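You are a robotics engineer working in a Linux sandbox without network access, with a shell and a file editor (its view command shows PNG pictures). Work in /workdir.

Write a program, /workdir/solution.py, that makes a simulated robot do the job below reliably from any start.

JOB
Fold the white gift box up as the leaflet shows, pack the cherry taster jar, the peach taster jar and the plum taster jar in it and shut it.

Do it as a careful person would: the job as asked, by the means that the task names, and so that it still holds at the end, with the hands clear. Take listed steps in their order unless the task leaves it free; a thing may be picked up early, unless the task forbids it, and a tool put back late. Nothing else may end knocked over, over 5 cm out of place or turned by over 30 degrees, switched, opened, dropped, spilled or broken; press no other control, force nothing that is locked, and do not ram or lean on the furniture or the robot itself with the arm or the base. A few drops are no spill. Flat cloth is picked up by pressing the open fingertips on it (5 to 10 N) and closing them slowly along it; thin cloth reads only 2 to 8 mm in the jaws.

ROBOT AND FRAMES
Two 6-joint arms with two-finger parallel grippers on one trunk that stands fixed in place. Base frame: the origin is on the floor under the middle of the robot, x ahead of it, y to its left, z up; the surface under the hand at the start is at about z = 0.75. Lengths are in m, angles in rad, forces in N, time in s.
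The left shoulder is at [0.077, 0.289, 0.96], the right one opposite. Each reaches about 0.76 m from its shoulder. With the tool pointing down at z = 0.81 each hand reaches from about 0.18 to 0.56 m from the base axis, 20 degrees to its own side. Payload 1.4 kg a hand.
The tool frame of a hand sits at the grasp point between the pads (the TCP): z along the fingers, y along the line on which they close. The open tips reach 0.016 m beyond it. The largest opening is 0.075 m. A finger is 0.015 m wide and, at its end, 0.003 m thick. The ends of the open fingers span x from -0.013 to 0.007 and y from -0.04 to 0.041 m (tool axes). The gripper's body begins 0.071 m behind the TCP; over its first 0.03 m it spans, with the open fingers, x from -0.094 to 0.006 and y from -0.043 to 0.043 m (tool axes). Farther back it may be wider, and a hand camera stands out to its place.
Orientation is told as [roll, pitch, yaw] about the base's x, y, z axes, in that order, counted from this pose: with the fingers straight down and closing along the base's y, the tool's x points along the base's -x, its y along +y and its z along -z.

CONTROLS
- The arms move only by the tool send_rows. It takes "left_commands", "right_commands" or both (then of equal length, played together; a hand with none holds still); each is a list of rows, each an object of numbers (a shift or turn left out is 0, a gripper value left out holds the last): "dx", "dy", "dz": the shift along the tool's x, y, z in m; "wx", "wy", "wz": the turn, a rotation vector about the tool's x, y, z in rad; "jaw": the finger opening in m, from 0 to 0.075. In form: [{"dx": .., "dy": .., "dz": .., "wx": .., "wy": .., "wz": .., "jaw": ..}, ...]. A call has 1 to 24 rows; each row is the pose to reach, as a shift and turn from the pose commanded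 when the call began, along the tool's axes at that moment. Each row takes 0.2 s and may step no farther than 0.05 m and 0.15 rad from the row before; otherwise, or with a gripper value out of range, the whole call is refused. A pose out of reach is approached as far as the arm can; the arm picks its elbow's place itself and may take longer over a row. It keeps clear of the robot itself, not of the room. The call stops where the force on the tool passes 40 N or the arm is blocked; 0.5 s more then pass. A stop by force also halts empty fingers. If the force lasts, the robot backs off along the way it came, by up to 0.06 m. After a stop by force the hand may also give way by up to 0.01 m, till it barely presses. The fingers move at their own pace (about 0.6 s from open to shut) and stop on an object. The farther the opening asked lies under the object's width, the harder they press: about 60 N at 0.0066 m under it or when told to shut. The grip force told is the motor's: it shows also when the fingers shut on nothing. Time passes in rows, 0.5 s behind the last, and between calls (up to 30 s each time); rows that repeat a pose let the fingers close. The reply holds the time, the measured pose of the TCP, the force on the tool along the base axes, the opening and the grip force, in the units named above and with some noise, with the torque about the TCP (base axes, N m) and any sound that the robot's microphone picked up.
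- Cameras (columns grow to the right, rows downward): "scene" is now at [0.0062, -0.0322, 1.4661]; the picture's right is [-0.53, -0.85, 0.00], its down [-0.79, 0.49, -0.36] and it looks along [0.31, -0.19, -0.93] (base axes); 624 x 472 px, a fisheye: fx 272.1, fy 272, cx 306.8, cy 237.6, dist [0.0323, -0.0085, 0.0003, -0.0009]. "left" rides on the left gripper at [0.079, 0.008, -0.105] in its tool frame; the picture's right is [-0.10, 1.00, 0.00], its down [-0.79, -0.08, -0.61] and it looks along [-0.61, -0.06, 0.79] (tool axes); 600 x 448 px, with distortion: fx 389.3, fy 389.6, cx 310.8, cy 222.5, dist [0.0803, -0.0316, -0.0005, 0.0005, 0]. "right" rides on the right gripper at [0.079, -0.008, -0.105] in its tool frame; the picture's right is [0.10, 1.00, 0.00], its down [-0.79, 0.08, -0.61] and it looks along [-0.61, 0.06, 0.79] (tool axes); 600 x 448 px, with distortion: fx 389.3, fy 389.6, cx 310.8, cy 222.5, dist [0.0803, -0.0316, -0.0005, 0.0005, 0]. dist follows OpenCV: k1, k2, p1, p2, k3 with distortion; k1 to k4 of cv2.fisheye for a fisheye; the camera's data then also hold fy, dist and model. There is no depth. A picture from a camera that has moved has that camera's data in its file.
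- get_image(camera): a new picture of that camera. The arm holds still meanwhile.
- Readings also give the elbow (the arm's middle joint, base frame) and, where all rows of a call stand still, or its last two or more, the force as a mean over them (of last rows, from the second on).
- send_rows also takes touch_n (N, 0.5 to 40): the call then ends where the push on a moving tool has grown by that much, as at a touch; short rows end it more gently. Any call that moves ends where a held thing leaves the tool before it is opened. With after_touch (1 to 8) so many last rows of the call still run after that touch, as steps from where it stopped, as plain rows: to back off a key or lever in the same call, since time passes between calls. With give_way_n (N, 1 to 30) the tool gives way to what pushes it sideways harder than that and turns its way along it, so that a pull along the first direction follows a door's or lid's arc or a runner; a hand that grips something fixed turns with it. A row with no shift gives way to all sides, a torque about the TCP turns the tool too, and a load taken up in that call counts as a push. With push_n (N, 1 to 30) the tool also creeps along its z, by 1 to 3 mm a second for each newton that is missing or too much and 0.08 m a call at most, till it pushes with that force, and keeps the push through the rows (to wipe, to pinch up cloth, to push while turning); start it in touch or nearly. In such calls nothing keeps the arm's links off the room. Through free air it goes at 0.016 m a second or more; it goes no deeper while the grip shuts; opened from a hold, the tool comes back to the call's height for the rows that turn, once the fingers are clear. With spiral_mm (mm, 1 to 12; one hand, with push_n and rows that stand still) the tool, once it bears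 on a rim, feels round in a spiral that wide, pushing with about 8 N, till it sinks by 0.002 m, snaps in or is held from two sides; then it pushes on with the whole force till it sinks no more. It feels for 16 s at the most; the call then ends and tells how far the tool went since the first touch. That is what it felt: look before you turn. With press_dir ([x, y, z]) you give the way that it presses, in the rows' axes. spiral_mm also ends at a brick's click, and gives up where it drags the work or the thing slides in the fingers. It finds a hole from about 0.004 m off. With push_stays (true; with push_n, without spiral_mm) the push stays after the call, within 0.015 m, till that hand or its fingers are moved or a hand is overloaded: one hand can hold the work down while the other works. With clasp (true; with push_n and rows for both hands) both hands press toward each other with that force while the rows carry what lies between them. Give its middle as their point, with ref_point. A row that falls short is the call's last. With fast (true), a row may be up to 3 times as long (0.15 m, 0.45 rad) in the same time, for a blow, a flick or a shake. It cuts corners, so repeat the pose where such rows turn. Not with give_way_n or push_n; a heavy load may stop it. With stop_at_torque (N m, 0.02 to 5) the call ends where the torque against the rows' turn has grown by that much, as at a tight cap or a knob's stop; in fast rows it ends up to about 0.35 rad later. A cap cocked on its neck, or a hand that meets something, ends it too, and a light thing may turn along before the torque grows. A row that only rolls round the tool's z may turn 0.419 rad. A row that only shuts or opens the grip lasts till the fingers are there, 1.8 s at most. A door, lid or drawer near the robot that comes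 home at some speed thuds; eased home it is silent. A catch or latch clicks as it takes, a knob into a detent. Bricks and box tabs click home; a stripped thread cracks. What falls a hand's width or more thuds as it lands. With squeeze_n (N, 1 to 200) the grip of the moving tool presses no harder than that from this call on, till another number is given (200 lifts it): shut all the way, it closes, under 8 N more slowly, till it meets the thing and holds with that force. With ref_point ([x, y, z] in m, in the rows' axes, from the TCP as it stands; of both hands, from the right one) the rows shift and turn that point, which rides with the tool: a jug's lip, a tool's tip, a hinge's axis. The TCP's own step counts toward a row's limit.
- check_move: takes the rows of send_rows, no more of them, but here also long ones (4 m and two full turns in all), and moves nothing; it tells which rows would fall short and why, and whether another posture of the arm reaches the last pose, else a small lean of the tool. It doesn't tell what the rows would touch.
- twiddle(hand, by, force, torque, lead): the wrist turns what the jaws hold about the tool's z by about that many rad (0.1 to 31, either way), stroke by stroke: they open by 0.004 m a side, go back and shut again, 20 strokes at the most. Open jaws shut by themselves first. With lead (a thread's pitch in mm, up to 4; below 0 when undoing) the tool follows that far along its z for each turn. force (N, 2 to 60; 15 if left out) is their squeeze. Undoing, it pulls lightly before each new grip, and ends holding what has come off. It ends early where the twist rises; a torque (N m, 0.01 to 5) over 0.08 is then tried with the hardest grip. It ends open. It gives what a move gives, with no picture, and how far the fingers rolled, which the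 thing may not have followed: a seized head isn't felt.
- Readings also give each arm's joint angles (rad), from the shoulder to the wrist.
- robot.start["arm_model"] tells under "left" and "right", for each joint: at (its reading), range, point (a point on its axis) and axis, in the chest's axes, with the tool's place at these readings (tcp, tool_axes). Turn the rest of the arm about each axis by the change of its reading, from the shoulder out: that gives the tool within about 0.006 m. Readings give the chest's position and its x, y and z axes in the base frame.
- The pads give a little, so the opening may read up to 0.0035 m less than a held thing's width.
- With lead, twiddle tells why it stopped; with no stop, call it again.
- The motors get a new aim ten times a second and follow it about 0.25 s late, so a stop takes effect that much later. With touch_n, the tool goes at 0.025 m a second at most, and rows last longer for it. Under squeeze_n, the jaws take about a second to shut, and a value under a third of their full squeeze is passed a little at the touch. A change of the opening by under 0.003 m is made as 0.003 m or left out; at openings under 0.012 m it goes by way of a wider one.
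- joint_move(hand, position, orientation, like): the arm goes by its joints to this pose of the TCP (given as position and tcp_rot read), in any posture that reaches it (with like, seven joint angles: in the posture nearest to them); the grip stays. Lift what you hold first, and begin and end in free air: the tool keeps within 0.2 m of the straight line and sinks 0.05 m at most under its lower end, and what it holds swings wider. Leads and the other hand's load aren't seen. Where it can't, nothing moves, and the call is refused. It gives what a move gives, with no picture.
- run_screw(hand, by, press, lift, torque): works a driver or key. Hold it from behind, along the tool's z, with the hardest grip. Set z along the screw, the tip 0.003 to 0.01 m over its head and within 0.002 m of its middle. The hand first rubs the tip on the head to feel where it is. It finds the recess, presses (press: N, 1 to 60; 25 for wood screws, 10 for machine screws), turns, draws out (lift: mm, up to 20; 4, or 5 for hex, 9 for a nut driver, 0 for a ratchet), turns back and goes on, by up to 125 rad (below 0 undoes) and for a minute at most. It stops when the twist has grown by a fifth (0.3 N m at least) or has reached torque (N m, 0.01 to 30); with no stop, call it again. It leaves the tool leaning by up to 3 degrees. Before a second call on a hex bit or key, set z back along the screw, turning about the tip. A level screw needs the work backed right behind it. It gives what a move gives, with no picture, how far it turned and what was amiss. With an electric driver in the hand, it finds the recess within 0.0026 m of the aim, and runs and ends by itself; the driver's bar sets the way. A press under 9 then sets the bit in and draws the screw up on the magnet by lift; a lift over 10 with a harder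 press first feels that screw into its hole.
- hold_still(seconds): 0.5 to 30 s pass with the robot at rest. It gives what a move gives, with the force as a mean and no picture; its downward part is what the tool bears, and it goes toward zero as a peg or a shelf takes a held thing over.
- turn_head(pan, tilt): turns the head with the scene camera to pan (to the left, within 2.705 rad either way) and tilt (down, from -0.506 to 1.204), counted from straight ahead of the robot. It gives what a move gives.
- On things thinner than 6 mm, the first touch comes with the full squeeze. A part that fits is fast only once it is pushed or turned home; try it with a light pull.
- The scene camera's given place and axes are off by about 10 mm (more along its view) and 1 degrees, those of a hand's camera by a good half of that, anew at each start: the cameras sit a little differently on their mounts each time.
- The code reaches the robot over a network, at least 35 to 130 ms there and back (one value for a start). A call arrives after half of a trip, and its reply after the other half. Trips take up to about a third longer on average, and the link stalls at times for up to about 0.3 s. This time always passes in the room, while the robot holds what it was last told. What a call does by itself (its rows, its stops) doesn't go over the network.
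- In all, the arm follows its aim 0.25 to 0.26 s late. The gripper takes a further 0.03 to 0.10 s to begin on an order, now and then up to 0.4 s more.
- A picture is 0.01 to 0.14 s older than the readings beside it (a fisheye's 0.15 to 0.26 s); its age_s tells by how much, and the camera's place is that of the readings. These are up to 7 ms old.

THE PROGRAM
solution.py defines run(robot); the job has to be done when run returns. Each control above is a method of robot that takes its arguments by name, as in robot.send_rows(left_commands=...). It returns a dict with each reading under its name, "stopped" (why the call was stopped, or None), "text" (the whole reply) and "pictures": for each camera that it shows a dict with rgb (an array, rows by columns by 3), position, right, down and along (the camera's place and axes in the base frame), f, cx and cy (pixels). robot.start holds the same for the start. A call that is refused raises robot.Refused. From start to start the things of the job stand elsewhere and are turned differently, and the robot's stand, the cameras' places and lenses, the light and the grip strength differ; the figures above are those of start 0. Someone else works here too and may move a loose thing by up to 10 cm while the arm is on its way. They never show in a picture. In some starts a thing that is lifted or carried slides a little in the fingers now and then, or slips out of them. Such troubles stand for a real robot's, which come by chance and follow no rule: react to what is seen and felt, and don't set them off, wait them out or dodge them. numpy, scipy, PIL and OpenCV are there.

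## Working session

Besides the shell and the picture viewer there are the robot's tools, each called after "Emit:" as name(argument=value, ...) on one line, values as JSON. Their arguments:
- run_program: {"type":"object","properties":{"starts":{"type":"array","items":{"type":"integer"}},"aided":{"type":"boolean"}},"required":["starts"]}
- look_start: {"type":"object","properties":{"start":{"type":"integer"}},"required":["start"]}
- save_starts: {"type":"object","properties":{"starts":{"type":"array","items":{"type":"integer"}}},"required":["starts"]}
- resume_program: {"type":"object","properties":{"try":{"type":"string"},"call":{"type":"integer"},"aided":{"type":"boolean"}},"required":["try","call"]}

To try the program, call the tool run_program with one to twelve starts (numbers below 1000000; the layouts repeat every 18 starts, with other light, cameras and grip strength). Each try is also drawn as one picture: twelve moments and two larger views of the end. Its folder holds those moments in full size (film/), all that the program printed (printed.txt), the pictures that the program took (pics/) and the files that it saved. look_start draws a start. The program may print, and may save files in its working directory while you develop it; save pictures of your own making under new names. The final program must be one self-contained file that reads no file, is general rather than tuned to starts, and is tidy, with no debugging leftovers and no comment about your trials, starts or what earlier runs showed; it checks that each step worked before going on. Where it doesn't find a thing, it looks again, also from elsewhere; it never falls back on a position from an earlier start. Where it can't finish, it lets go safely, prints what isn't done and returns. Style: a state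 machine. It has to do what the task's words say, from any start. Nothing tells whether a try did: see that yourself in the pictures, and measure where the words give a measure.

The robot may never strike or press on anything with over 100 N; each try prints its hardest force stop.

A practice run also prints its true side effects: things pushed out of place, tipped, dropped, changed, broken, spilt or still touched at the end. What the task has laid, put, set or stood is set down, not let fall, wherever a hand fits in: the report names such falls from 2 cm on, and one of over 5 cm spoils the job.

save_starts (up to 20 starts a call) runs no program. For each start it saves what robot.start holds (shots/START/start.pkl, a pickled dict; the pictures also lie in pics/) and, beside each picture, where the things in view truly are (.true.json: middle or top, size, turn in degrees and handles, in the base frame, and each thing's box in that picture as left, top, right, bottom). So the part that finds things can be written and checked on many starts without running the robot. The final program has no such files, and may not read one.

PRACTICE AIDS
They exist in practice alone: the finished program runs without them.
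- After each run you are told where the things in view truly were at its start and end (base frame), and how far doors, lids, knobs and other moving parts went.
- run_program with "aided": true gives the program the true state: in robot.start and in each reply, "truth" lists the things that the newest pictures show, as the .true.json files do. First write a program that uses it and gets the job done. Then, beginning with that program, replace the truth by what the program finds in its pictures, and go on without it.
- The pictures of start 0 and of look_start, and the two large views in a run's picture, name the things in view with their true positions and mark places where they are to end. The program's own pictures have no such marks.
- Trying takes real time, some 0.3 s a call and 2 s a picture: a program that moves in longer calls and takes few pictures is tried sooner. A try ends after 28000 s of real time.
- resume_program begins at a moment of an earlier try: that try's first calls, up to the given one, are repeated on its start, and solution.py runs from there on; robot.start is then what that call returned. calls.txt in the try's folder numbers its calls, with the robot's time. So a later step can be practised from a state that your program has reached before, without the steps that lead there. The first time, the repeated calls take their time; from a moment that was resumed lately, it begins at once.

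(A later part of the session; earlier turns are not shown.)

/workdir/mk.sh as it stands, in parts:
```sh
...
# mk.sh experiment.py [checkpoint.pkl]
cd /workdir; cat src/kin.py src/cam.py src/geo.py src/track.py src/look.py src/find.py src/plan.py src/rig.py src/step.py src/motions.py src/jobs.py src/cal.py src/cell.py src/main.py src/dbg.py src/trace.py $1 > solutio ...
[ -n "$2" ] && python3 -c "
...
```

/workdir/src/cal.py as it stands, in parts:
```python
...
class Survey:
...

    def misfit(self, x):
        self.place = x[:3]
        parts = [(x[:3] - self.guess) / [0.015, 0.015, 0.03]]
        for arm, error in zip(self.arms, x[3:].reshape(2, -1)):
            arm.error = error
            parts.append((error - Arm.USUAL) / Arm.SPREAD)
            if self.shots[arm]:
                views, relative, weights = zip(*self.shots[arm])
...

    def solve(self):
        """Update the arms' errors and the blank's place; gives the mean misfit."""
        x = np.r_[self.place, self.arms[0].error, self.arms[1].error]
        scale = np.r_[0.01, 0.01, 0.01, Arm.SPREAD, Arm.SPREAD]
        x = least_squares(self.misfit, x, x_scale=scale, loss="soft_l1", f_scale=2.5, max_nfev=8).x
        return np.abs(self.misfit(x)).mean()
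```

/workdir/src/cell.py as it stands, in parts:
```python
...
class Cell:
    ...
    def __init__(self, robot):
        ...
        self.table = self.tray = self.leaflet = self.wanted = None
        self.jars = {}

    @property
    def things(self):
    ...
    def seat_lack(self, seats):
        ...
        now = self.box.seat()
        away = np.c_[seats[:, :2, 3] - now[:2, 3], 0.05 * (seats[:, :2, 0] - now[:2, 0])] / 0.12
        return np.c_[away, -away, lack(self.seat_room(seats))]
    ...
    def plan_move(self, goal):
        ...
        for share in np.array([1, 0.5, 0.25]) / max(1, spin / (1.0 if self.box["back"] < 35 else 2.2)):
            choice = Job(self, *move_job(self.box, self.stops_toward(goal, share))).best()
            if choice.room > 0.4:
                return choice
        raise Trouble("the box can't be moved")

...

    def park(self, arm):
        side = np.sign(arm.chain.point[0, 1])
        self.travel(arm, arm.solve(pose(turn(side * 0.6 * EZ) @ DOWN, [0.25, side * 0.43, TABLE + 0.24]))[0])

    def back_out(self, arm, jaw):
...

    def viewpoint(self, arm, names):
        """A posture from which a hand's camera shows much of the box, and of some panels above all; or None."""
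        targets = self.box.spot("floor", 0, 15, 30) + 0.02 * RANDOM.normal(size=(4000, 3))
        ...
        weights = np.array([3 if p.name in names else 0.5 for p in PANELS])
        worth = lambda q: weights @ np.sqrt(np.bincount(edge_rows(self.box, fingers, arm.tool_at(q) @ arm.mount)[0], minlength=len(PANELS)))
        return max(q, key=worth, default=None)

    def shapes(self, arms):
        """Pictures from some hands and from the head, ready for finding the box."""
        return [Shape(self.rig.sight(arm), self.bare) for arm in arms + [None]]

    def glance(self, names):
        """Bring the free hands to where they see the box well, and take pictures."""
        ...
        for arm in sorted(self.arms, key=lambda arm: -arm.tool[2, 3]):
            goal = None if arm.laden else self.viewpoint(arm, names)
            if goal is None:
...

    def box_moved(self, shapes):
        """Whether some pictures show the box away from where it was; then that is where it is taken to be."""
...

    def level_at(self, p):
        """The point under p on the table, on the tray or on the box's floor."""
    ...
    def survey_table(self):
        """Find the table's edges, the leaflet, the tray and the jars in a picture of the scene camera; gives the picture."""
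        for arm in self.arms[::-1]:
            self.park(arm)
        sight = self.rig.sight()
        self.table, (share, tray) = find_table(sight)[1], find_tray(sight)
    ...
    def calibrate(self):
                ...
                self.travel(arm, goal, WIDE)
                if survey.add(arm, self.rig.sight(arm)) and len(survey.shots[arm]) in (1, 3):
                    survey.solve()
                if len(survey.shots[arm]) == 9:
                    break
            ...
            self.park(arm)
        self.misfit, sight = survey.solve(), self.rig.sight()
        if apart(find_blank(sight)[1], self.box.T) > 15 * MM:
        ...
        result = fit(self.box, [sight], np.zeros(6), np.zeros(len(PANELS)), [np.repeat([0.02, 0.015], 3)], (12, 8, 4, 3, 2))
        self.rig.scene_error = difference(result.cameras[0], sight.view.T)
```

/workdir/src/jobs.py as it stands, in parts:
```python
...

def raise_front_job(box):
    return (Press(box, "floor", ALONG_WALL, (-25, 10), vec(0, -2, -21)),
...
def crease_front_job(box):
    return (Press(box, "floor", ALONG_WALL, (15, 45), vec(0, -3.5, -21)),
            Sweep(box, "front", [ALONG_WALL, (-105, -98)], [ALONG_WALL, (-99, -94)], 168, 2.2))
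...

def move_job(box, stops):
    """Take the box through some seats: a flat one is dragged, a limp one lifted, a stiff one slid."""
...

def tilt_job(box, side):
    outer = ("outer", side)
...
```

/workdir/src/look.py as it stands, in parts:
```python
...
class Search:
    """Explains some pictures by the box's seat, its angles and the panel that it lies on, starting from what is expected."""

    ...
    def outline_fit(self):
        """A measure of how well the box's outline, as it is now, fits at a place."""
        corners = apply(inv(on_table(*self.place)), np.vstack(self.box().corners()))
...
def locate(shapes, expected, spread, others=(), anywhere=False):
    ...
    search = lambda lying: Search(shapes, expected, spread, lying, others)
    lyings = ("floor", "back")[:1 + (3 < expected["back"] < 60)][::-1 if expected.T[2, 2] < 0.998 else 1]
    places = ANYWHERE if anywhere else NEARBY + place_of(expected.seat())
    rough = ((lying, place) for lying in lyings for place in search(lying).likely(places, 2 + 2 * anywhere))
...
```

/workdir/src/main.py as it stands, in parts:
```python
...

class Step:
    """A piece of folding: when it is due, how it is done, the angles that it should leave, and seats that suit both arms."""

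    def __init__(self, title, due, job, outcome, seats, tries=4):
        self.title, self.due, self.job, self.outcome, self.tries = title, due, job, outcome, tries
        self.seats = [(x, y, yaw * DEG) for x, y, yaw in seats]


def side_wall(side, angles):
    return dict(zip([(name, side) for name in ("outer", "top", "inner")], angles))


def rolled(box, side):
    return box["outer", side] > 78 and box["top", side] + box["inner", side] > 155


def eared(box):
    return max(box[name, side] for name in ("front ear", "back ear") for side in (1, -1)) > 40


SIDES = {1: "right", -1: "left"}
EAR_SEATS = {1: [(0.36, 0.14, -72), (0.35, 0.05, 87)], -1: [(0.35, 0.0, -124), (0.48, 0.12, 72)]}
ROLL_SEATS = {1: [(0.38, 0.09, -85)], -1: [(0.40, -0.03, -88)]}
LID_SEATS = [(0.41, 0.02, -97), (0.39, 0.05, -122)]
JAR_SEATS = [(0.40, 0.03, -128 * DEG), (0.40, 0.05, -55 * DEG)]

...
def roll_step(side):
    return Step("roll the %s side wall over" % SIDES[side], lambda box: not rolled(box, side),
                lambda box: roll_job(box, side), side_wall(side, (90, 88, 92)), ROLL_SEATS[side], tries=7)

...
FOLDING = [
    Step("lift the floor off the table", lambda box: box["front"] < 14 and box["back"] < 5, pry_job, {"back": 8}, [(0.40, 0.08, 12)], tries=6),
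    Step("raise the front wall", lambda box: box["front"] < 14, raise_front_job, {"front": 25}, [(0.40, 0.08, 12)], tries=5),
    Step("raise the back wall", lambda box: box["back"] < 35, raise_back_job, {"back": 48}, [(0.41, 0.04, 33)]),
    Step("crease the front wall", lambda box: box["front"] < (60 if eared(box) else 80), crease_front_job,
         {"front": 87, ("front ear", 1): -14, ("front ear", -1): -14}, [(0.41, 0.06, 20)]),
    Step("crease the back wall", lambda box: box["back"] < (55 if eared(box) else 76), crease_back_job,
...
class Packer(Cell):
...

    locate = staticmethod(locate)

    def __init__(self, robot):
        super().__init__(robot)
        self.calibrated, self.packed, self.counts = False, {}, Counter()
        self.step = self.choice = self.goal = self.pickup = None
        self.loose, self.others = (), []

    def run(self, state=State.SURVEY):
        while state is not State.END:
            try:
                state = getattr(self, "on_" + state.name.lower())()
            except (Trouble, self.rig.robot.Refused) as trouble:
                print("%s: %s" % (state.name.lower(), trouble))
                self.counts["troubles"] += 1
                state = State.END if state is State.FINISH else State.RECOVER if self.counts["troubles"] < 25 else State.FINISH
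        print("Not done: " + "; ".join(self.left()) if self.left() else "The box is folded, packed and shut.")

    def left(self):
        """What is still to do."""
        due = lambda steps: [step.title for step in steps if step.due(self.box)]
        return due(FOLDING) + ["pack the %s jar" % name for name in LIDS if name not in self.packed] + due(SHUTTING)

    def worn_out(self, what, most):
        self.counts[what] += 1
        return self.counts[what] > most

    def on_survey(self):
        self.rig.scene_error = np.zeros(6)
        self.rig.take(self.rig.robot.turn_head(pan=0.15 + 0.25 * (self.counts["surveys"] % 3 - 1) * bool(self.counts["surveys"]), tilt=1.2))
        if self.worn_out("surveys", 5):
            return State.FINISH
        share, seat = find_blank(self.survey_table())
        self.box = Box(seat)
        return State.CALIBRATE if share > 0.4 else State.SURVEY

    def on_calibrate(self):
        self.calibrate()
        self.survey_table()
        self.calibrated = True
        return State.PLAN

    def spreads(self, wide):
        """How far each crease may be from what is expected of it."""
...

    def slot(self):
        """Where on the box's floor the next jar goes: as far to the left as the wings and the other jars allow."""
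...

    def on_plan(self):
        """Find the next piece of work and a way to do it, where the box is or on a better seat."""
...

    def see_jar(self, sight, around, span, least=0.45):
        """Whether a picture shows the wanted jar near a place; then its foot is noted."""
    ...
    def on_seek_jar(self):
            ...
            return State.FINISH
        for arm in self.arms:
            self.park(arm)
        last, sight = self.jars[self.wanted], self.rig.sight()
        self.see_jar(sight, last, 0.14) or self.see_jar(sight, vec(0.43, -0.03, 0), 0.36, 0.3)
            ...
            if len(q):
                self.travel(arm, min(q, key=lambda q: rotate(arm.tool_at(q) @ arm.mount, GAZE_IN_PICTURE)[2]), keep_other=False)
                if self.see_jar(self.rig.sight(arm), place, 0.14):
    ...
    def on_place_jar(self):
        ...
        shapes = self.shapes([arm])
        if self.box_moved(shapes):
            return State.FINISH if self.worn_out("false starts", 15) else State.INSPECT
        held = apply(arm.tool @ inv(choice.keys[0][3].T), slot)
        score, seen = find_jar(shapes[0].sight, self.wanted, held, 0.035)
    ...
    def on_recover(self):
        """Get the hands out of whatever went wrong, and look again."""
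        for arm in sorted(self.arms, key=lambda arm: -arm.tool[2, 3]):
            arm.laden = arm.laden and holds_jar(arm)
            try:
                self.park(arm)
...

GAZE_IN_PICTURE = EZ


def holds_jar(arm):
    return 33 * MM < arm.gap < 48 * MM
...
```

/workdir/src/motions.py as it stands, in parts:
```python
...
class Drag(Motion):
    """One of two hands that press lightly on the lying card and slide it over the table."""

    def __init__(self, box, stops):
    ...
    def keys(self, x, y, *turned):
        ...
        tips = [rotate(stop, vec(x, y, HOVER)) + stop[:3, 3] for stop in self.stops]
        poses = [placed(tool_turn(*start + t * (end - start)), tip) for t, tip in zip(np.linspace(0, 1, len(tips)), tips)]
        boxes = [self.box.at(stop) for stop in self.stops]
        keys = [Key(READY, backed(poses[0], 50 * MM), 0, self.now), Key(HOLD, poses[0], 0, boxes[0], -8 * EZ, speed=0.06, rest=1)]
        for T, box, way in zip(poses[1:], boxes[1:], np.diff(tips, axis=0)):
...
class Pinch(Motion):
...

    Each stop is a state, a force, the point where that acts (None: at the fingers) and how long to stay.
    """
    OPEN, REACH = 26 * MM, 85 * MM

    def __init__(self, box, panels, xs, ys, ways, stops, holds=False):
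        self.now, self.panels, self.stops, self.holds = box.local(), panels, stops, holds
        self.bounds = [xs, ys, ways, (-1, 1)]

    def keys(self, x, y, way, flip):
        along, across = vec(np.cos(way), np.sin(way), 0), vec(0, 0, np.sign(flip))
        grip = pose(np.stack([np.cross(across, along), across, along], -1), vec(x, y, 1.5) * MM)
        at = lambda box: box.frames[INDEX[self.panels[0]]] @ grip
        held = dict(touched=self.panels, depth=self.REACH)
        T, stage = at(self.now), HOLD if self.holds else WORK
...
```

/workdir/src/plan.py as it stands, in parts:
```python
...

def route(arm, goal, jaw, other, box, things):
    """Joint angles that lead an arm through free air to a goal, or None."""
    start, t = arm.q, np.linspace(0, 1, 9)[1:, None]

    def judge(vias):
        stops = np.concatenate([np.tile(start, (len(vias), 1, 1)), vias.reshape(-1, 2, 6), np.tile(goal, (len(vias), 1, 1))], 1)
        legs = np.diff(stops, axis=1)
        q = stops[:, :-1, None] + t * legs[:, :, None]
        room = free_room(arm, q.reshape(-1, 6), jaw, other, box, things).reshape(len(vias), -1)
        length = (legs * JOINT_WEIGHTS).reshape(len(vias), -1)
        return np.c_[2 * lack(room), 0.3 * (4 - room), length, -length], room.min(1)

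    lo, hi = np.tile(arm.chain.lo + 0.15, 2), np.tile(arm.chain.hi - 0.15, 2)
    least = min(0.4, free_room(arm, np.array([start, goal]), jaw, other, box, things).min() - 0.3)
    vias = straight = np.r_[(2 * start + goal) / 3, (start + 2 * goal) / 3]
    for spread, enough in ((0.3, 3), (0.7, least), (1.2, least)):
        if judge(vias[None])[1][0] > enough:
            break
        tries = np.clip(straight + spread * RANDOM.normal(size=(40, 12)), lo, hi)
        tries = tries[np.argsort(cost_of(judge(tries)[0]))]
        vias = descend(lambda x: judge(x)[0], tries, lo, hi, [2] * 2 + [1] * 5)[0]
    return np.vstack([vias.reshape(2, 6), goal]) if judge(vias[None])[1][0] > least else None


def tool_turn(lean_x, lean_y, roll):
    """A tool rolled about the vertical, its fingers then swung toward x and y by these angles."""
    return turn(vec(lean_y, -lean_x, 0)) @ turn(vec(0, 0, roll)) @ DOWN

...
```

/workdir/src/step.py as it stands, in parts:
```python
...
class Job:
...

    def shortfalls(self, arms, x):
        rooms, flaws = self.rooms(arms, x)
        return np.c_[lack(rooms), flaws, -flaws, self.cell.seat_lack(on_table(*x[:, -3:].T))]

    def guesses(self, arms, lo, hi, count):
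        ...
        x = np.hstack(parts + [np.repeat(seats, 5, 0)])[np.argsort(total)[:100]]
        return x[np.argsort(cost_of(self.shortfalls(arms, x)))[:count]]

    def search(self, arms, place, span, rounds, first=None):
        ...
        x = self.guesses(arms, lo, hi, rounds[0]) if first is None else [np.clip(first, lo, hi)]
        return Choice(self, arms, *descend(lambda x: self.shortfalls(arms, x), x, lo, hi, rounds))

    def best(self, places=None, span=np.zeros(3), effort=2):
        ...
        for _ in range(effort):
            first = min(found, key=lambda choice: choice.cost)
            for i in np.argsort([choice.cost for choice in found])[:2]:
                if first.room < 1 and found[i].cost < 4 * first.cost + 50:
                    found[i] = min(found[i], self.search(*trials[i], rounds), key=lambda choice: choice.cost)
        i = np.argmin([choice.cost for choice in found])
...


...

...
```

```bash
cd /workdir && cp -r src src_073 && python3 - <<'E'
exec(open('tools/edit.py').read())
# routes
cut('plan.py','def route(','def tool_turn','''def route(arm, goal, jaw, other, box, things):
    """Joint angles that lead an arm through free air to a goal, with more room the farther from both ends; or None."""
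    ends = np.array([arm.q, goal])

    def judge(vias, count=10):
        stops = np.concatenate([np.tile(ends[0], (len(vias), 1, 1)), vias.reshape(-1, 2, 6), np.tile(goal, (len(vias), 1, 1))], 1)
        legs = np.diff(stops, axis=1)
        q = (stops[:, :-1, None] + np.linspace(0, 1, count + 1)[1:, None] * legs[:, :, None]).reshape(-1, 6)
        room = free_room(arm, q, jaw, other, box, things)
        margin = np.minimum(0.06 * norm((q - ends[:, None]) * JOINT_WEIGHTS).min(0), 25 * MM)
        tight = np.c_[2 * lack(room), 0.3 * (4 - room), (margin[:, None] - (room[:, :OUTER] - 1) * NEED) / (8 * MM)].reshape(len(vias), -1)
        length = (legs * JOINT_WEIGHTS).reshape(len(vias), -1)
        return np.c_[tight, length, -length], tight.max(), room.min()

    lo, hi = np.tile(arm.chain.lo + 0.15, 2), np.tile(arm.chain.hi - 0.15, 2)
    least = min(0.4, free_room(arm, ends, jaw, other, box, things).min() - 0.3)
    vias = straight = (np.array([[2, 1], [1, 2]]) @ ends).ravel() / 3
    for spread, tolerated in ((0.3, 0.3), (0.7, 2.5), (1.2, np.inf), (None, np.inf)):
        _, tight, room = judge(vias[None], 40)
        if tight < tolerated and room > least:
            return np.vstack([vias.reshape(2, 6), goal])
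        if spread:
            tries = np.clip(np.vstack([vias, straight + spread * RANDOM.normal(size=(40, 12))]), lo, hi)
            vias = descend(lambda x: judge(x)[0], tries[np.argsort(cost_of(judge(tries)[0]))], lo, hi, [3] * 2 + [1] * 5)[0]


''')
# seats drawn to the place of the search
edit('step.py','''    def shortfalls(self, arms, x):
        rooms, flaws = self.rooms(arms, x)
        return''','''    def shortfalls(self, arms, x, lo, hi):
        rooms, flaws = self.rooms(arms, x)
        flaws = np.c_[flaws, (2 * (2 * x - lo - hi) / (hi - lo + 1e-6))[:, -3:]]
        return''',
'cost_of(self.shortfalls(arms, x))','cost_of(self.shortfalls(arms, x, lo, hi))','lambda x: self.shortfalls(arms, x), x','lambda x: self.shortfalls(arms, x, lo, hi), x')
# drag with lag, pinch of a double wall
edit('motions.py','''        poses = [placed(tool_turn(*start + t * (end - start)), tip) for t, tip in zip(np.linspace(0, 1, len(tips)), tips)]
        boxes = [self.box.at(stop) for stop in self.stops]
''','''        length = norm(np.diff(tips, axis=0)).sum(0)[..., None]
        tips.append(tips[-1] + unit(tips[-1] - tips[-2]) * length * (0.12 + self.LAG / (length + self.LAG)))
        poses = [placed(tool_turn(*start + t * (end - start)), tip) for t, tip in zip(np.linspace(0, 1, len(tips)), tips)]
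        boxes = [self.box.at(stop) for stop in self.stops + self.stops[-1:]]
''','''slide it over the table."""
''','''slide it over the table; they go on by what it lags behind them."""
    LAG = 12 * MM
''',
'def __init__(self, box, panels, xs, ys, ways, stops, holds=False):\n        self.now, self.panels, self.stops, self.holds = box.local(), panels, stops, holds\n',
'def __init__(self, box, panels, xs, ys, ways, stops, holds=False, behind=()):\n        self.now, self.panels, self.stops, self.holds, self.behind = box.local(), panels, stops, holds, behind\n',
'vec(x, y, 1.5) * MM)','vec(x, y, 4.7 if self.behind else 1.5) * MM)','held = dict(touched=self.panels, depth=self.REACH)','held = dict(touched=self.panels + self.behind, depth=self.REACH)',
'''and how long to stay.
''','''and how long to stay.
    In a double wall, further panels lie behind the one that is taken.
''')
cut('jobs.py','def move_job','def tilt_job','''def pinch_side(box, side, states):
    behind = tuple((name, side) for name in ("top", "inner", "front ear", "back ear"))
    ways = np.pi * (side > 0) + np.sort(side * np.array([0.2, -0.8]))
    stops = [(state, -0.5 * EZ, None, 0) for state in states]
    return (Pinch(box, (("outer", side),), sorted((side * 138, side * 144)), (-38, -15), ways, stops, behind=behind),)


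def move_jobs(box, stops):
    """Ways to take the box through some seats: a flat one is dragged, a limp one lifted, a stiff one slid."""
    flat = box.flat()
    if box["back"] < 35:
        return [(Drag(box, stops), Drag(box, stops))]
    if min(box["outer", 1], box["outer", -1]) > 80:
        states = [flat.at(stop) for stop in stops]
        return [pinch_front(box, states, [0.5] * len(stops)), pinch_side(box, 1, states), pinch_side(box, -1, states)]
    states = [flat.at(raised(stop, 28 * MM)) for stop in stops]
    if box["front"] < 60:
        states = [(state, 0 * EZ, None, 0) for state in states] + [(flat.at(stops[-1]), -EZ, None, 0)]
        return [(Pinch(box, LID_PARTS, (-110, 110), (150, 250), (-np.pi, 0), states),)]
    states += [flat.at(stops[-1]).folded({"front": a}) for a in (90, 86)]
    return [pinch_front(box, states, [0] * len(stops) + [1.5, 1.5])]


''')
edit('jobs.py','Press(box, "floor", ALONG_WALL, (15, 45), vec(0, -3.5, -21))','Press(box, "floor", ALONG_WALL, (10, 32) if box.T[2, 2] < 0.99 else (15, 45), vec(0, -3.5, -21))')
edit('cell.py','''            choice = Job(self, *move_job(self.box, self.stops_toward(goal, share))).best()
            if choice.room > 0.4:
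                return choice
''','''            for motions in move_jobs(self.box, self.stops_toward(goal, share)):
                choice = Job(self, *motions).best()
                if choice.room > 0.4:
                    return choice
''','0.05 * (seats[:, :2, 0] - now[:2, 0])] / 0.12','0.05 * (seats[:, :2, 0] - now[:2, 0])] / 0.15',
'''        self.jars = {}

''','''        self.jars, self.palettes = {}, {arm: Palette() for arm in self.arms + [None]}

''','Shape(self.rig.sight(arm), self.bare) for','Shape(self.rig.sight(arm), self.bare, self.palettes[arm]) for',
'''                if survey.add(arm, self.rig.sight(arm)) and len(survey.shots[arm]) in (1, 3):
                    survey.solve()
''','''                sight = self.rig.sight(arm)
                if survey.add(arm, sight):
                    Shape(sight, self.bare, self.palettes[arm]).teach(survey.box)
                    if len(survey.shots[arm]) in (1, 3):
                        survey.solve()
''','''        self.rig.scene_error = difference(result.cameras[0], sight.view.T)
''','''        self.rig.scene_error, sight.T = difference(result.cameras[0], sight.view.T), result.cameras[0]
        Shape(sight, self.bare, self.palettes[None]).teach(self.box)
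''')
cut('cell.py','    def box_moved','    def level_at','')
E
grep -n "def unit" -A3 src/kin.py; cat /tmp/joint.txt | tail -n +36
```

```text
30:def unit(v):
31-    return np.asarray(v, float) / (norm(v)[..., None] + 1e-12)
32-
33-
  119 (0.34 0.13   39) pry:l1.4 rf:l0.8 rb:r-0.1 cf:l1.4
  108 (0.37 0.13 -137) pry:r0.5 rf:r0.7 rb:r0.1 cf:r0.8
cb:0.06,0.12,0.18:all
    0 (0.49 0.06 -159) cb:r1.5
    0 (0.50 0.06 -152) cb:r1.4
  105 (0.46 0.06 -122) cb:r-1.2
    0 (0.47 0.06  -35) cb:l1.0
    0 (0.45 0.06  -13) cb:l1.6
   22 (0.46 0.06   32) cb:r-0.2
   23 (0.42 0.06   49) cb:r-0.1
    0 (0.49 0.06   66) cb:r1.5
    2 (0.48 0.06  118) cb:l0.6
   18 (0.41 0.06  140) cb:l0.2
   20 (0.42 0.06  161) cb:l-0.1
    0 (0.50 0.12 -169) cb:r1.4
    2 (0.50 0.12 -152) cb:r0.7
  113 (0.46 0.12 -122) cb:r-1.1
    5 (0.45 0.12  -35) cb:l0.6
    1 (0.44 0.12   -5) cb:l1.0
```

```bash
cd /workdir && export OMP_NUM_THREADS=1; cat >> src/look.py <<'E'


def stays(shapes, box):
    """Whether the edges in some pictures agree with the box as it is taken to be, or too few are in view to tell."""
    result = fit(box, [shape.sight for shape in shapes], [0.02, 0.02, 0.04, 0.008, 0.008, 0.002], np.full(len(PANELS), 3 * DEG),
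                 [np.repeat([0.004, 0.001], 3)] * len(shapes), (8, 5, 3))
    return result.expected.sum() < 25 or result.share > 0.45 and apart(result.box.seat(), box.seat()) < 9 * MM
E
cat > /tmp/st.py <<'E'
exec(open('/workdir/tools/common.py').read())
rng=np.random.default_rng(0)
def f(shapes,box):
    r=fit(box,[s for s in shapes],[0.02,0.02,0.04,0.008,0.008,0.002],np.full(len(PANELS),3*DEG),[np.repeat([0.004,0.001],3)]*len(shapes),(8,5,3))
    return '%.2f/%d/%.0f'%(r.share,r.expected.sum(),apart(r.box.seat(),box.seat())*1000)
for st in (1,2,3,11):
    gauge=None
    for g in numbered(f'/workdir/runs/073_start{st}/look*.pkl')[:1]:
        d=load_look(g); gauge=d['got'][0][:2,3]-d['truth'].T[:2,3]
    for g in numbered(f'/workdir/runs/073_start{st}/moved*.pkl'):
        d=load_look(g); tb=d['truth']; b=d['expected']
        e=(norm(b.T[:2,3]-tb.T[:2,3]-gauge)*1000,abs(wrap(heading(b.T)-heading(tb.T)))/DEG)
        if e[0]>6 and e[0]<400 and len(d['sights'])==1: continue
        if len(d['sights'])==1 and rng.random()<0.6: continue
        out=[]
        for dist in (0.015,0.03,0.06):
            a=rng.uniform(0,6.28); out.append(f(d['sights'],b.at(shifted(b.T,dist*np.array([np.cos(a),np.sin(a),0])))))
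        print(st,os.path.basename(g),len(d['sights']),'err %.0f/%.0f'%e,f(d['sights'],b),'|',*out)
E
python3 /tmp/st.py
```

```text
1 moved156.pkl 2 err 2/0 0.96/418/1 | 0.96/413/15 0.95/420/30 0.75/390/41
1 moved165.pkl 2 err 2/0 0.92/339/2 | 0.88/341/14 0.74/350/25 0.27/371/24
1 moved191.pkl 1 err 5/38 0.16/209/19 | 0.16/212/34 0.15/192/39 0.22/210/24
1 moved347.pkl 1 err 3/1 0.67/282/3 | 0.67/283/10 0.66/283/22 0.12/278/15
1 moved393.pkl 2 err 1/1 0.71/336/3 | 0.69/334/13 0.59/335/18 0.20/351/32
1 moved407.pkl 2 err 1/1 0.69/283/2 | 0.54/271/10 0.56/274/24 0.16/302/30
1 moved443.pkl 2 err 2/0 0.70/313/4 | 0.52/309/4 0.52/314/17 0.35/339/14
1 moved457.pkl 2 err 1/0 0.69/325/2 | 0.71/325/13 0.52/342/14 0.53/324/41
1 moved471.pkl 2 err 1/0 0.74/362/2 | 0.59/369/2 0.63/358/8 0.33/408/10
1 moved703.pkl 1 err 1/0 0.87/240/2 | 0.87/237/12 0.87/235/26 0.86/228/50
1 moved725.pkl 1 err 2/0 0.88/229/1 | 0.89/228/13 0.89/229/26 0.86/227/51
1 moved885.pkl 1 err 2/1 0.67/242/4 | 0.66/244/11 0.68/240/28 0.23/230/14
1 moved958.pkl 2 err 6/2 0.71/209/8 | 0.76/191/17 0.69/223/24 0.67/190/47
1 moved967.pkl 2 err 5/1 0.76/205/2 | 0.74/189/11 0.65/204/15 0.35/207/14
1 moved976.pkl 2 err 3/0 0.76/202/4 | 0.78/211/7 0.62/221/15 0.41/222/21
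1 moved1037.pkl 2 err 2/0 0.75/185/2 | 0.79/181/17 0.71/192/21 0.55/140/22
1 moved1047.pkl 2 err 3/0 0.77/182/1 | 0.62/190/9 0.67/174/24 0.15/205/26
1 moved1092.pkl 2 err 5/2 0.88/151/4 | 0.84/184/16 0.84/155/24 0.21/150/11
1 moved1116.pkl 2 err 3/1 0.78/296/4 | 0.81/275/6 0.74/289/16 0.35/274/19
```

```bash
cd /workdir && export OMP_NUM_THREADS=1; sed -i 's/(8,5,3))/(20,10,5,3))/; s/if e\[0\]>6 and e\[0\]<400 and len(d\[.sights.\])==1: continue/pass/; s/rng.random()<0.6/True/' /tmp/st.py; python3 /tmp/st.py; ls runs/073_start2/moved* runs/073_start3/moved* runs/073_start11/moved* | wc -l
```

```text
1 moved156.pkl 2 err 2/0 0.95/418/1 | 0.95/418/15 0.95/418/30 0.78/400/45
1 moved165.pkl 2 err 2/0 0.91/341/2 | 0.92/340/15 0.92/339/28 0.73/345/50
1 moved393.pkl 2 err 1/1 0.69/337/3 | 0.69/337/15 0.71/337/28 0.53/327/39
1 moved407.pkl 2 err 1/1 0.69/282/2 | 0.64/290/15 0.66/281/26 0.42/225/36
1 moved443.pkl 2 err 2/0 0.70/314/4 | 0.68/302/14 0.54/309/14 0.39/330/23
1 moved457.pkl 2 err 1/0 0.70/323/2 | 0.69/326/15 0.58/313/15 0.53/332/44
1 moved471.pkl 2 err 1/0 0.73/366/2 | 0.73/365/15 0.61/355/19 0.59/366/47
1 moved958.pkl 2 err 6/2 0.70/207/7 | 0.70/209/16 0.69/222/24 0.36/221/31
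1 moved967.pkl 2 err 5/1 0.76/204/3 | 0.83/184/10 0.74/189/25 0.32/227/42
1 moved976.pkl 2 err 3/0 0.76/200/4 | 0.68/205/16 0.72/220/18 0.38/213/27
1 moved1037.pkl 2 err 2/0 0.75/203/4 | 0.78/180/14 0.79/174/27 0.58/172/50
1 moved1047.pkl 2 err 3/0 0.74/200/3 | 0.77/180/16 0.76/178/29 0.75/185/55
1 moved1092.pkl 2 err 5/2 0.87/149/3 | 0.88/145/17 0.86/144/23 0.36/162/19
1 moved1116.pkl 2 err 3/1 0.78/290/4 | 0.80/294/13 0.74/278/4 0.78/289/54
21
```

```bash
cd /workdir && python3 - <<'E'
exec(open('tools/edit.py').read())
edit('look.py','len(shapes), (8, 5, 3))\n    return result.expected','len(shapes), (20, 10, 5, 3))\n    return result.expected',
'''    lyings = ("floor", "back")[:1 + (3 < expected["back"] < 60)][::-1 if expected.T[2, 2] < 0.998 else 1]
''','''    tippy = any(3 < box["back"] < 60 for box in [expected, *others])
    lyings = ("floor", "back")[:1 + tippy][::-1 if expected.T[2, 2] < 0.998 else 1]
''')
edit('cell.py','def viewpoint(self, arm, names):','def viewpoint(self, arm, names, states):',
'''shows much of the box, and of some panels above all; or None."""''','''shows much of the box in some states, and of some panels above all; or None."""''',
'''        worth = lambda q: weights @ np.sqrt(np.bincount(edge_rows(self.box, fingers, arm.tool_at(q) @ arm.mount)[0], minlength=len(PANELS)))
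        return max(q, key=worth, default=None)
''','''        edges = lambda box, q: np.bincount(edge_rows(box.at(self.box.T), fingers, arm.tool_at(q) @ arm.mount)[0], minlength=len(PANELS))
        return max(q, key=lambda q: sum(weights @ np.sqrt(edges(box, q)) for box in states), default=None)
''','def glance(self, names):','def glance(self, names, states):','self.viewpoint(arm, names)','self.viewpoint(arm, names, states)',
'''        for arm in sorted(self.arms, key=lambda arm: -arm.tool[2, 3]):
            goal =''','''        for arm in self.upper_first():
            goal =''',
'''    def park(self, arm):
        side = np.sign(arm.chain.point[0, 1])
        self.travel(arm, arm.solve(pose(turn(side * 0.6 * EZ) @ DOWN, [0.25, side * 0.43, TABLE + 0.24]))[0])
''','''    def upper_first(self):
        return sorted(self.arms, key=lambda arm: -arm.tool[2, 3])

    def park(self, *arms):
        for arm in arms:
            side = np.sign(arm.chain.point[0, 1])
            self.travel(arm, arm.solve(pose(turn(side * 0.6 * EZ) @ DOWN, [0.25, side * 0.43, TABLE + 0.24]))[0])
''','''        for arm in self.arms[::-1]:
            self.park(arm)
''','''        self.park(*self.arms[::-1])
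''','self.misfit, sight = survey.solve(), self.rig.sight()','survey.solve()\n        sight = self.rig.sight()')
edit('cal.py','''place; gives the mean misfit."""''','''place."""''','''        x = least_squares(self.misfit, x, x_scale=scale, loss="soft_l1", f_scale=2.5, max_nfev=8).x
        return np.abs(self.misfit(x)).mean()
''','''        self.adopt(least_squares(self.misfit, x, x_scale=scale, loss="soft_l1", f_scale=2.5, max_nfev=8).x)
''','''    def misfit(self, x):
        self.place = x[:3]
        parts = [(x[:3] - self.guess) / [0.015, 0.015, 0.03]]
        for arm, error in zip(self.arms, x[3:].reshape(2, -1)):
            arm.error = error
            parts.append((error - Arm.USUAL) / Arm.SPREAD)
''','''    def adopt(self, x):
        self.place = x[:3]
        for arm, error in zip(self.arms, x[3:].reshape(2, -1)):
            arm.error = error

    def misfit(self, x):
        self.adopt(x)
        parts = [(self.place - self.guess) / [0.015, 0.015, 0.03]]
        for arm in self.arms:
            parts.append((arm.error - Arm.USUAL) / Arm.SPREAD)
''')
edit('jobs.py','def raise_front_job','''def pried(box, front):
    """The flat box as it will lie after prying, its front wall at an angle."""
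    lifted = box.folded({"back": 9, "front": front}).flat("back")
    return lifted.at(box.seat() @ lifted.T)


def raise_front_job''')
edit('step.py','''        return self.search(*trials[i], [1] * 8, found[i].x)
''','''        return self.search(*trials[i], [1] * 8, found[i].x)

    def brought_here(self, choice):
        """A plan for another seat, fitted to where the box is."""
        return self.search(choice.arms, place_of(self.cell.box.seat()), np.zeros(3), [1] * 10, choice.x)
''')
cut('main.py','class Step:','def rolled','''class Step:
    """A piece of folding: when it is due, how it is done, the angles that it should leave, and seats that suit both arms.

    Its seat has to suit the jobs ahead as well, and a step that latches a tab should end with a click.
    """

    def __init__(self, title, due, job, outcome, seats, tries=5, ahead=lambda box: [], latches=False):
        self.title, self.due, self.job, self.outcome, self.seats = title, due, job, outcome, seats
        self.tries, self.ahead, self.latches = tries, ahead, latches


def side_wall(side, angles):
    return dict(zip([(name, side) for name in ("outer", "top", "inner")], angles))


def latched(side):
    """The angles that a latched side wall holds."""
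    return {**side_wall(side, (90, 86, 94)), ("front ear", side): 89.5, ("back ear", side): 89.5, "front": 90, "back": 90}


''')
edit('main.py','side_wall(side, (90, 88, 92)), ROLL_SEATS[side], tries=7)','latched(side), ROLL_SEATS[side], tries=8, latches=True)',
'JAR_SEATS = [(0.40, 0.03, -128 * DEG), (0.40, 0.05, -55 * DEG)]','JAR_SEATS = [(0.40, 0.03, -128), (0.40, 0.05, -55)]',
'''pry_job, {"back": 8}, [(0.40, 0.08, 12)], tries=6),''','''pry_job, {"back": 8}, FLAT_SEATS, tries=7,
         ahead=lambda box: [raise_back_job(pried(box, 38)), raise_front_job(pried(box, 0))]),''',
'{"front": 25}, [(0.40, 0.08, 12)], tries=5)','{"front": 25}, FLAT_SEATS, tries=6)','[(0.41, 0.04, 33)]','FLAT_SEATS','[(0.41, 0.06, 20)]','FLAT_SEATS',
'EAR_SEATS = {','FLAT_SEATS = [(0.39, 0.05, 23), (0.38, 0.08, -147)]\nEAR_SEATS = {')
cut('main.py','    locate = staticmethod','    def on_survey','''    def __init__(self, robot):
        super().__init__(robot)
        self.calibrated, self.packed, self.clicked, self.counts = False, {}, set(), Counter()
        self.step = self.choice = self.goal = self.pickup = None
        self.loose, self.others = [], []

    def run(self, state=State.SURVEY):
        while state is not State.END:
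            state = self.advance(state)
        print("Not done: " + "; ".join(self.left()) if self.left() else "The box is folded, packed and shut.")

    def advance(self, state):
        try:
            return getattr(self, "on_" + state.name.lower())()
        except (Trouble, self.rig.robot.Refused) as trouble:
            print("%s: %s" % (state.name.lower(), trouble))
            if state is State.FINISH:
                return State.END
            return State.FINISH if self.worn_out(str(trouble), 6) or self.worn_out("troubles", 25) else State.RECOVER

    def due(self, steps):
        """Those of some steps that are still to do; a tab that wasn't heard to click is pressed a few more times."""
        unheard = lambda step: step.latches and step not in self.clicked and self.counts[step] < 4
        return [step for step in steps if step.due(self.box) or unheard(step)]

    def left(self):
        titles = lambda steps: [step.title for step in self.due(steps)]
        return titles(FOLDING) + ["pack the %s jar" % name for name in LIDS if name not in self.packed] + titles(SHUTTING)

    def worn_out(self, what, most):
        self.counts[what] += 1
        return self.counts[what] > most

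    def disturbed(self, shapes):
        """Whether some pictures speak against the box's known place; after two alarms in a row the close looks are trusted."""
        if stays(shapes, self.box) or self.worn_out("alarms", 2):
            del self.counts["alarms"]
        return "alarms" in self.counts

''')
cut('main.py','    def spreads','    def slot','''    def spreads(self, box, wide):
        """How far each crease may be from what is expected of it."""
        spread = {p.name: 8 if abs(box[p.name]) > 3 or wide else 2.5 for p in PANELS[1:]}
        spread["lid"] = 6 if box["back"] > 30 else 2.5
        for side in SIDES:
            if rolled(box, side) and not wide:
                spread.update(dict.fromkeys(latched(side), 1.5))
        spread.update(dict.fromkeys(self.loose, 55))
        return np.r_[1e-3, list(spread.values())] * DEG

    def overlook(self, expected, spread):
        """The box as the scene camera shows it, if need be with the arms out of the way; else as it is expected."""
        for anywhere in (False, True):
            if anywhere:
                self.park(*self.upper_first())
            result = locate(self.shapes([]), expected, spread, self.others, anywhere)
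            if result.share > 0.45 and result.found.sum() > 25:
                return result.box
        return expected

    def on_inspect(self):
        """Look at the box, from the head and then from new places with the hands, until the pictures agree on its state."""
        expected, lost = self.box.folded({name: angle for step in self.clicked for name, angle in step.outcome.items()}), True
        for attempt in range(6):
            spread = self.spreads(expected, attempt > 2)
            if lost:
                self.box = self.overlook(expected, spread)
            shapes = self.glance(self.loose, [self.box] + self.others[:1])
            result = locate(shapes, expected.at(self.box.T), spread, self.others + [self.box], attempt > 1)
            lost = result.share < 0.45
            if not lost:
                self.box = result.box
            if result.share > 0.6 - 0.03 * attempt and (attempt > 1 or all(map(result.shows, self.loose[:1]))):
                for shape in shapes:
                    shape.teach(self.box)
                self.loose, self.others = [], []
                return State.PLAN
        raise Trouble("the box can't be made out")

''')
cut('main.py','    def on_plan','    def see_jar','''    def way_to(self, motions, seats, picky=False):
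        """The best plan for some motions: where the box is or, if that is poor, on a seat that is much better."""
        job = Job(self, *motions)
        here = job.best()
        if not seats or here.good and not picky:
            return here
        far = job.best([(x, y, yaw * DEG) for x, y, yaw in seats], np.array([0.08, 0.1, 0.45]))
        if not far.good:
            far = cheapest(far, job.best([(0.4, 0.12, yaw) for yaw in (-2.4, -0.8, 0.8, 2.4)], np.array([0.14, 0.18, 0.9])))
        here = cheapest(here, job.brought_here(far))
        better = far.cost < 0.7 * here.cost and far.room > min(here.room, 0.4)
        return far if better and (picky or not here.good) else here

    def on_plan(self):
        """Find the next piece of work and a way to do it, where the box is or on a better seat."""
        self.wanted, self.step = None, next(iter(self.due(FOLDING + SHUTTING)), None)
        if self.step not in FOLDING and len(self.packed) < len(LIDS):
            self.wanted = next(name for name in LIDS if name not in self.packed)
            title, seats, picky = "pack the %s jar" % self.wanted, JAR_SEATS, False
            if any(arm.laden for arm in self.arms):
                jobs, state = [[Ferry(self.box, None, self.slot(), (self.pickup.x[0],) * 2)]], State.PLACE_JAR
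            else:
                jobs, state = [[Ferry(self.box, self.jars[self.wanted], self.slot())]], State.PICK_JAR
        elif self.step:
            title, seats, picky, state = self.step.title, self.step.seats, self.counts[self.step] > 1, State.FOLD
            jobs = self.step.ahead(self.box) * (self.counts["moves", title] < 5 and not self.counts[self.step]) + [self.step.job(self.box)]
        else:
            return State.FINISH
        for motions in jobs:
            self.choice = self.way_to(motions, seats * (self.counts["moves", title] < 9), picky)
            if apart(self.choice.seat, self.box.seat()) > MM:
                self.counts["moves", title] += 1
                return State.RESEAT
        if self.choice.room < 0:
            raise Trouble("no way to " + title)
        return state

    def on_reseat(self):
        self.wanted = None
        choice = self.plan_move(self.choice.seat)
        if not self.disturbed(self.shapes([self.approach(choice)])):
            self.perform(choice)
        return State.INSPECT

    def on_fold(self):
        step, before, clicks = self.step, self.box, self.rig.clicks
        if self.disturbed(self.shapes([self.approach(self.choice)])):
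            return State.INSPECT
        if self.worn_out(step, step.tries):
            return State.FINISH
        self.clicked.discard(step)
        self.loose, self.others = list(step.outcome), [before] + part_way(before, step.outcome)
        try:
            self.perform(self.choice)
        finally:
            self.box = before.folded(step.outcome)
            if step.latches and self.rig.clicks > clicks:
                self.clicked.add(step)
                self.loose, self.others = [], []
        return State.INSPECT

''')
edit('main.py','''        if self.box_moved(shapes):
            return State.FINISH if self.worn_out("false starts", 15) else State.INSPECT
''','''        if self.disturbed(shapes):
            return State.INSPECT
''','''        for arm in self.arms:
            self.park(arm)
        last''','''        self.park(*self.upper_first())
        last''','rotate(arm.tool_at(q) @ arm.mount, GAZE_IN_PICTURE)[2]','(arm.tool_at(q) @ arm.mount)[2, 2]','''GAZE_IN_PICTURE = EZ


''','','''        for arm in sorted(self.arms, key=lambda arm: -arm.tool[2, 3]):
            self.park(arm)
''','''        self.park(*self.upper_first())
''','sorted(self.arms, key=lambda arm: -arm.tool[2, 3])','self.upper_first()','self.step = self.choice = self.goal = self.pickup','self.step = self.choice = self.pickup')
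edit('step.py','''            first = min(found, key=lambda choice: choice.cost)''','''            first = cheapest(*found)''','min(found[i], self.search(*trials[i], rounds), key=lambda choice: choice.cost)','cheapest(found[i], self.search(*trials[i], rounds))',
'class Choice:','''def cheapest(*choices):
    return min(choices, key=lambda choice: choice.cost)


class Choice:''')
E
cat tools/log.py tools/ideal.py tools/fake.py;  cat /tmp/joint.txt | tail -n +53
```

```text
#!/usr/bin/env python3
# log.py RUN START [from to] [-v]: compact log
import sys,re,glob,os
a=[x for x in sys.argv[1:] if x[0]!='-']; v='-v' in sys.argv
d=glob.glob('/workdir/runs/%s_start%s'%(a[0],a[1]))[0]
f=d+'/log.txt' if os.path.exists(d+'/log.txt') else d+'/printed.txt'
lo,hi=(int(a[2]),int(a[3])) if len(a)>2 else (0,1e9)
t=0; last={}
for l in open(f):
    l=l.rstrip(); m=re.match(r'(\d+) ',l)
    if m: t=int(m[1])
    if not lo<=t<=hi: continue
    if not v and ('   . ' in l or re.match(r'\d+ (--|do) ',l)): continue
    if ' look' in l[:12] and ' box(' in l:
        head,rest=l.split(' box(',1); w=head.split(); cur=dict(x.split('=') for x in w[3:] if '=' in x)
        ch=' '.join('%s=%s'%(k,x) for k,x in cur.items() if abs(int(x)-int(last.get(k,0)))>4); last=cur
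        p=rest.split(')')[0].split(); e=rest.split('ERR')[1].split() if 'ERR' in rest else []
        bad=[x for x in e[3:-2] if abs(int(re.search(r'[+-]\d+',x)[0]))>6]
        l='%s L%s %s (%s %s %s) E%s %s'%(w[0],w[2][3:],ch,p[0][1:],p[1],p[3],','.join(e[:2]),' '.join(bad))
    l=l.replace('plan ','P ').replace(' the ',' ').replace('cost ','').replace('room ','').replace('0.','.')
    print(l[:int(os.environ.get('W',170))])
# the state machine with ideal outcomes, for seats and reach
exec(open('/workdir/tools/common.py').read())
class Ideal(Packer):
    def on_inspect(self):
        b=self.box; lying='back' if 2<b['back']<35 else 'floor'
        f=Box(np.eye(4),b.angles).flat(lying); self.box=f.at(b.seat()@f.T)
        if self.real:
            for arm in sorted(self.arms,key=lambda arm:-arm.tool[2,3]):
                g=None if arm.laden else self.viewpoint(arm,self.loose)
                if g is None: self.park(arm); self.log.append('noview')
                else: self.travel(arm,g,keep_other=False)
        return State.PLAN
    def shapes(self,arms): return None
    def box_moved(self,s): return False
    def approach(self,ch):
        if self.real: return Packer.approach(self,ch)
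        return ch.arms[0]
    def park(self,arm):
        if self.real: Packer.park(self,arm)
    def perform(self,ch):
        if self.real: return Packer.perform(self,ch)
        seat=self.box.seat()
        for k in ch.keys[0]:
            if k.box: self.box=k.box.at(seat@k.box.T)
    def on_fold(self):
        ch=self.choice; self.log.append('%s%s:%s%.0f/%.1f'%('!'*(not ch.good),'+'.join(short(k) for k in list(self.step.outcome)[:1]),ch.arms[0].side[0],ch.cost,ch.room))
        if not ch.good and VERBOSE: explain(ch)
        return Packer.on_fold(self)
    def plan_move(self,goal):
        ch=Packer.plan_move(self,goal); end=self.box.seat()@[k.box for k in ch.keys[0] if k.box][-1].T
        st=np.array([self.box.seat()@k.box.seat() for k in ch.keys[0] if k.box]); room=self.seat_room(st).min()
        self.log.append('>(%.2f,%.2f,%d)%s%s'%(*end[:2,3],heading(end)/DEG,'~'*int(apart(end,goal)>0.01),'' if room>0.5 else 'ROOM%.1f'%room)); return ch
    def on_pick_jar(self):
        ch=self.choice; self.log.append('%sjar:%s%.0f/%.1f'%('!'*(not ch.good),ch.arms[0].side[0],ch.cost,ch.room))
        if not ch.good and VERBOSE: explain(ch)
        self.packed[self.wanted]=self.slot(); del self.jars[self.wanted]; return State.PLAN
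    def worn_out(self,w,m): return Packer.worn_out(self,w,m)
def layout(s,real=False):
    f=sorted(glob.glob(f'/workdir/runs/07[23]_start{s}/cp*.pkl'))[0]
    c=cell_from(f,Ideal); c.real=real; c.log=[]; return c
if __name__=='__main__' and len(sys.argv)>1:
    VERBOSE=int(os.environ.get('V',0))
    for s in map(int,sys.argv[1:]):
        c=layout(s,bool(os.environ.get('REAL'))); t=time.time(); c.counts['troubles']=22; c.run(State.PLAN)
        print('== %d %.0fs moves %d sim %.0f:'%(s,time.time()-t,sum(x[0]=='>' for x in c.log),c.rig.robot.robot.clock),' '.join(c.log),flush=True)
# kinematic stand-in for the robot: follows rows exactly, no pictures
class Refused(Exception): pass
class Fake:
    Refused=Refused
    def __init__(self,s):
        self.start=start(s); self.T={k:Arm(self.start,k).reading for k in ('left','right')}; self.gap={'left':0.075,'right':0.075}; self.clock=0; self.calls=0
    def reply(self):
        r=dict(stopped=None,text='',clock=self.clock); self.calls+=1
        for k,T in self.T.items():
            r.update({k+'_tcp_rot':Rotation.from_matrix(T[:3,:3]@DOWN).as_euler('xyz'),k+'_position':T[:3,3],k+'_finger_gap':self.gap[k],k+'_finger_force':0})
        return r
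    def send_rows(self,left_commands=None,right_commands=None,**o):
        for k,rows in (('left',left_commands),('right',right_commands)):
            if rows:
                assert len(rows)<=24; prev=np.eye(4)
                for w in rows:
                    D=pose(turn([w['wx'],w['wy'],w['wz']]),[w['dx'],w['dy'],w['dz']]); d=difference(D,prev); prev=D
                    assert norm(d[:3])<=0.15 and norm(d[3:])<=0.05,d
                    self.gap[k]=w.get('jaw',self.gap[k])
                self.T[k]=self.T[k]@D; self.clock+=0.2*len(rows)+0.5
        return self.reply()
    def turn_head(self,**k): return self.reply()
    def hold_still(self,seconds): self.clock+=seconds; return self.reply()
    5 (0.45 0.12  -35) cb:l0.6
    1 (0.44 0.12   -5) cb:l1.0
    1 (0.47 0.12   -2) cb:l1.0
   54 (0.42 0.12   52) cb:r-0.6
    0 (0.50 0.12   68) cb:r1.3
    2 (0.46 0.12   87) cb:r0.7
   19 (0.41 0.12  143) cb:l0.2
    1 (0.46 0.12  164) cb:l1.1
    0 (0.47 0.18 -178) cb:l1.2
   31 (0.48 0.18 -150) cb:r-0.2
    3 (0.45 0.18  -31) cb:l0.6
    0 (0.44 0.18  -10) cb:l1.5
    0 (0.44 0.18    2) cb:l1.0
   43 (0.45 0.18   52) cb:r-0.4
    2 (0.48 0.18   78) cb:r0.8
    3 (0.45 0.18   87) cb:r0.6
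    2 (0.47 0.18  143) cb:l0.6
   11 (0.42 0.18  172) cb:l0.3
rfe,rbe:0.1,0.16:all
   60 (0.50 0.10 -147) rfe:l-0.0 rbe:l0.8
   78 (0.41 0.10 -129) rfe:l0.0 rbe:l0.7
   16 (0.41 0.10  -88) rfe:l0.9 rbe:l0.9
   21 (0.38 0.10  -76) rfe:l0.8 rbe:l0.8
   23 (0.37 0.10  -62) rfe:l1.0 rbe:l0.7
   51 (0.32 0.10   62) rfe:r0.3 rbe:r0.9
   46 (0.36 0.10   92) rfe:r0.3 rbe:r0.5
   44 (0.40 0.10  111) rfe:r0.3 rbe:r0.3
   29 (0.47 0.16 -119) rfe:l0.7 rbe:l0.7
   18 (0.40 0.16  -87) rfe:l0.8 rbe:l0.8
   26 (0.41 0.16  -75) rfe:l1.1 rbe:l0.7
   20 (0.36 0.16  -62) rfe:l0.8 rbe:l0.7
   73 (0.32 0.16   32) rfe:r0.5 rbe:r0.3
   34 (0.32 0.16   62) rfe:r0.7 rbe:r0.9
   65 (0.36 0.16   92) rfe:r0.2 rbe:r0.5
   54 (0.37 0.16   99) rfe:r0.3 rbe:r0.5
lfe,lbe:0.1,0.16:all
```

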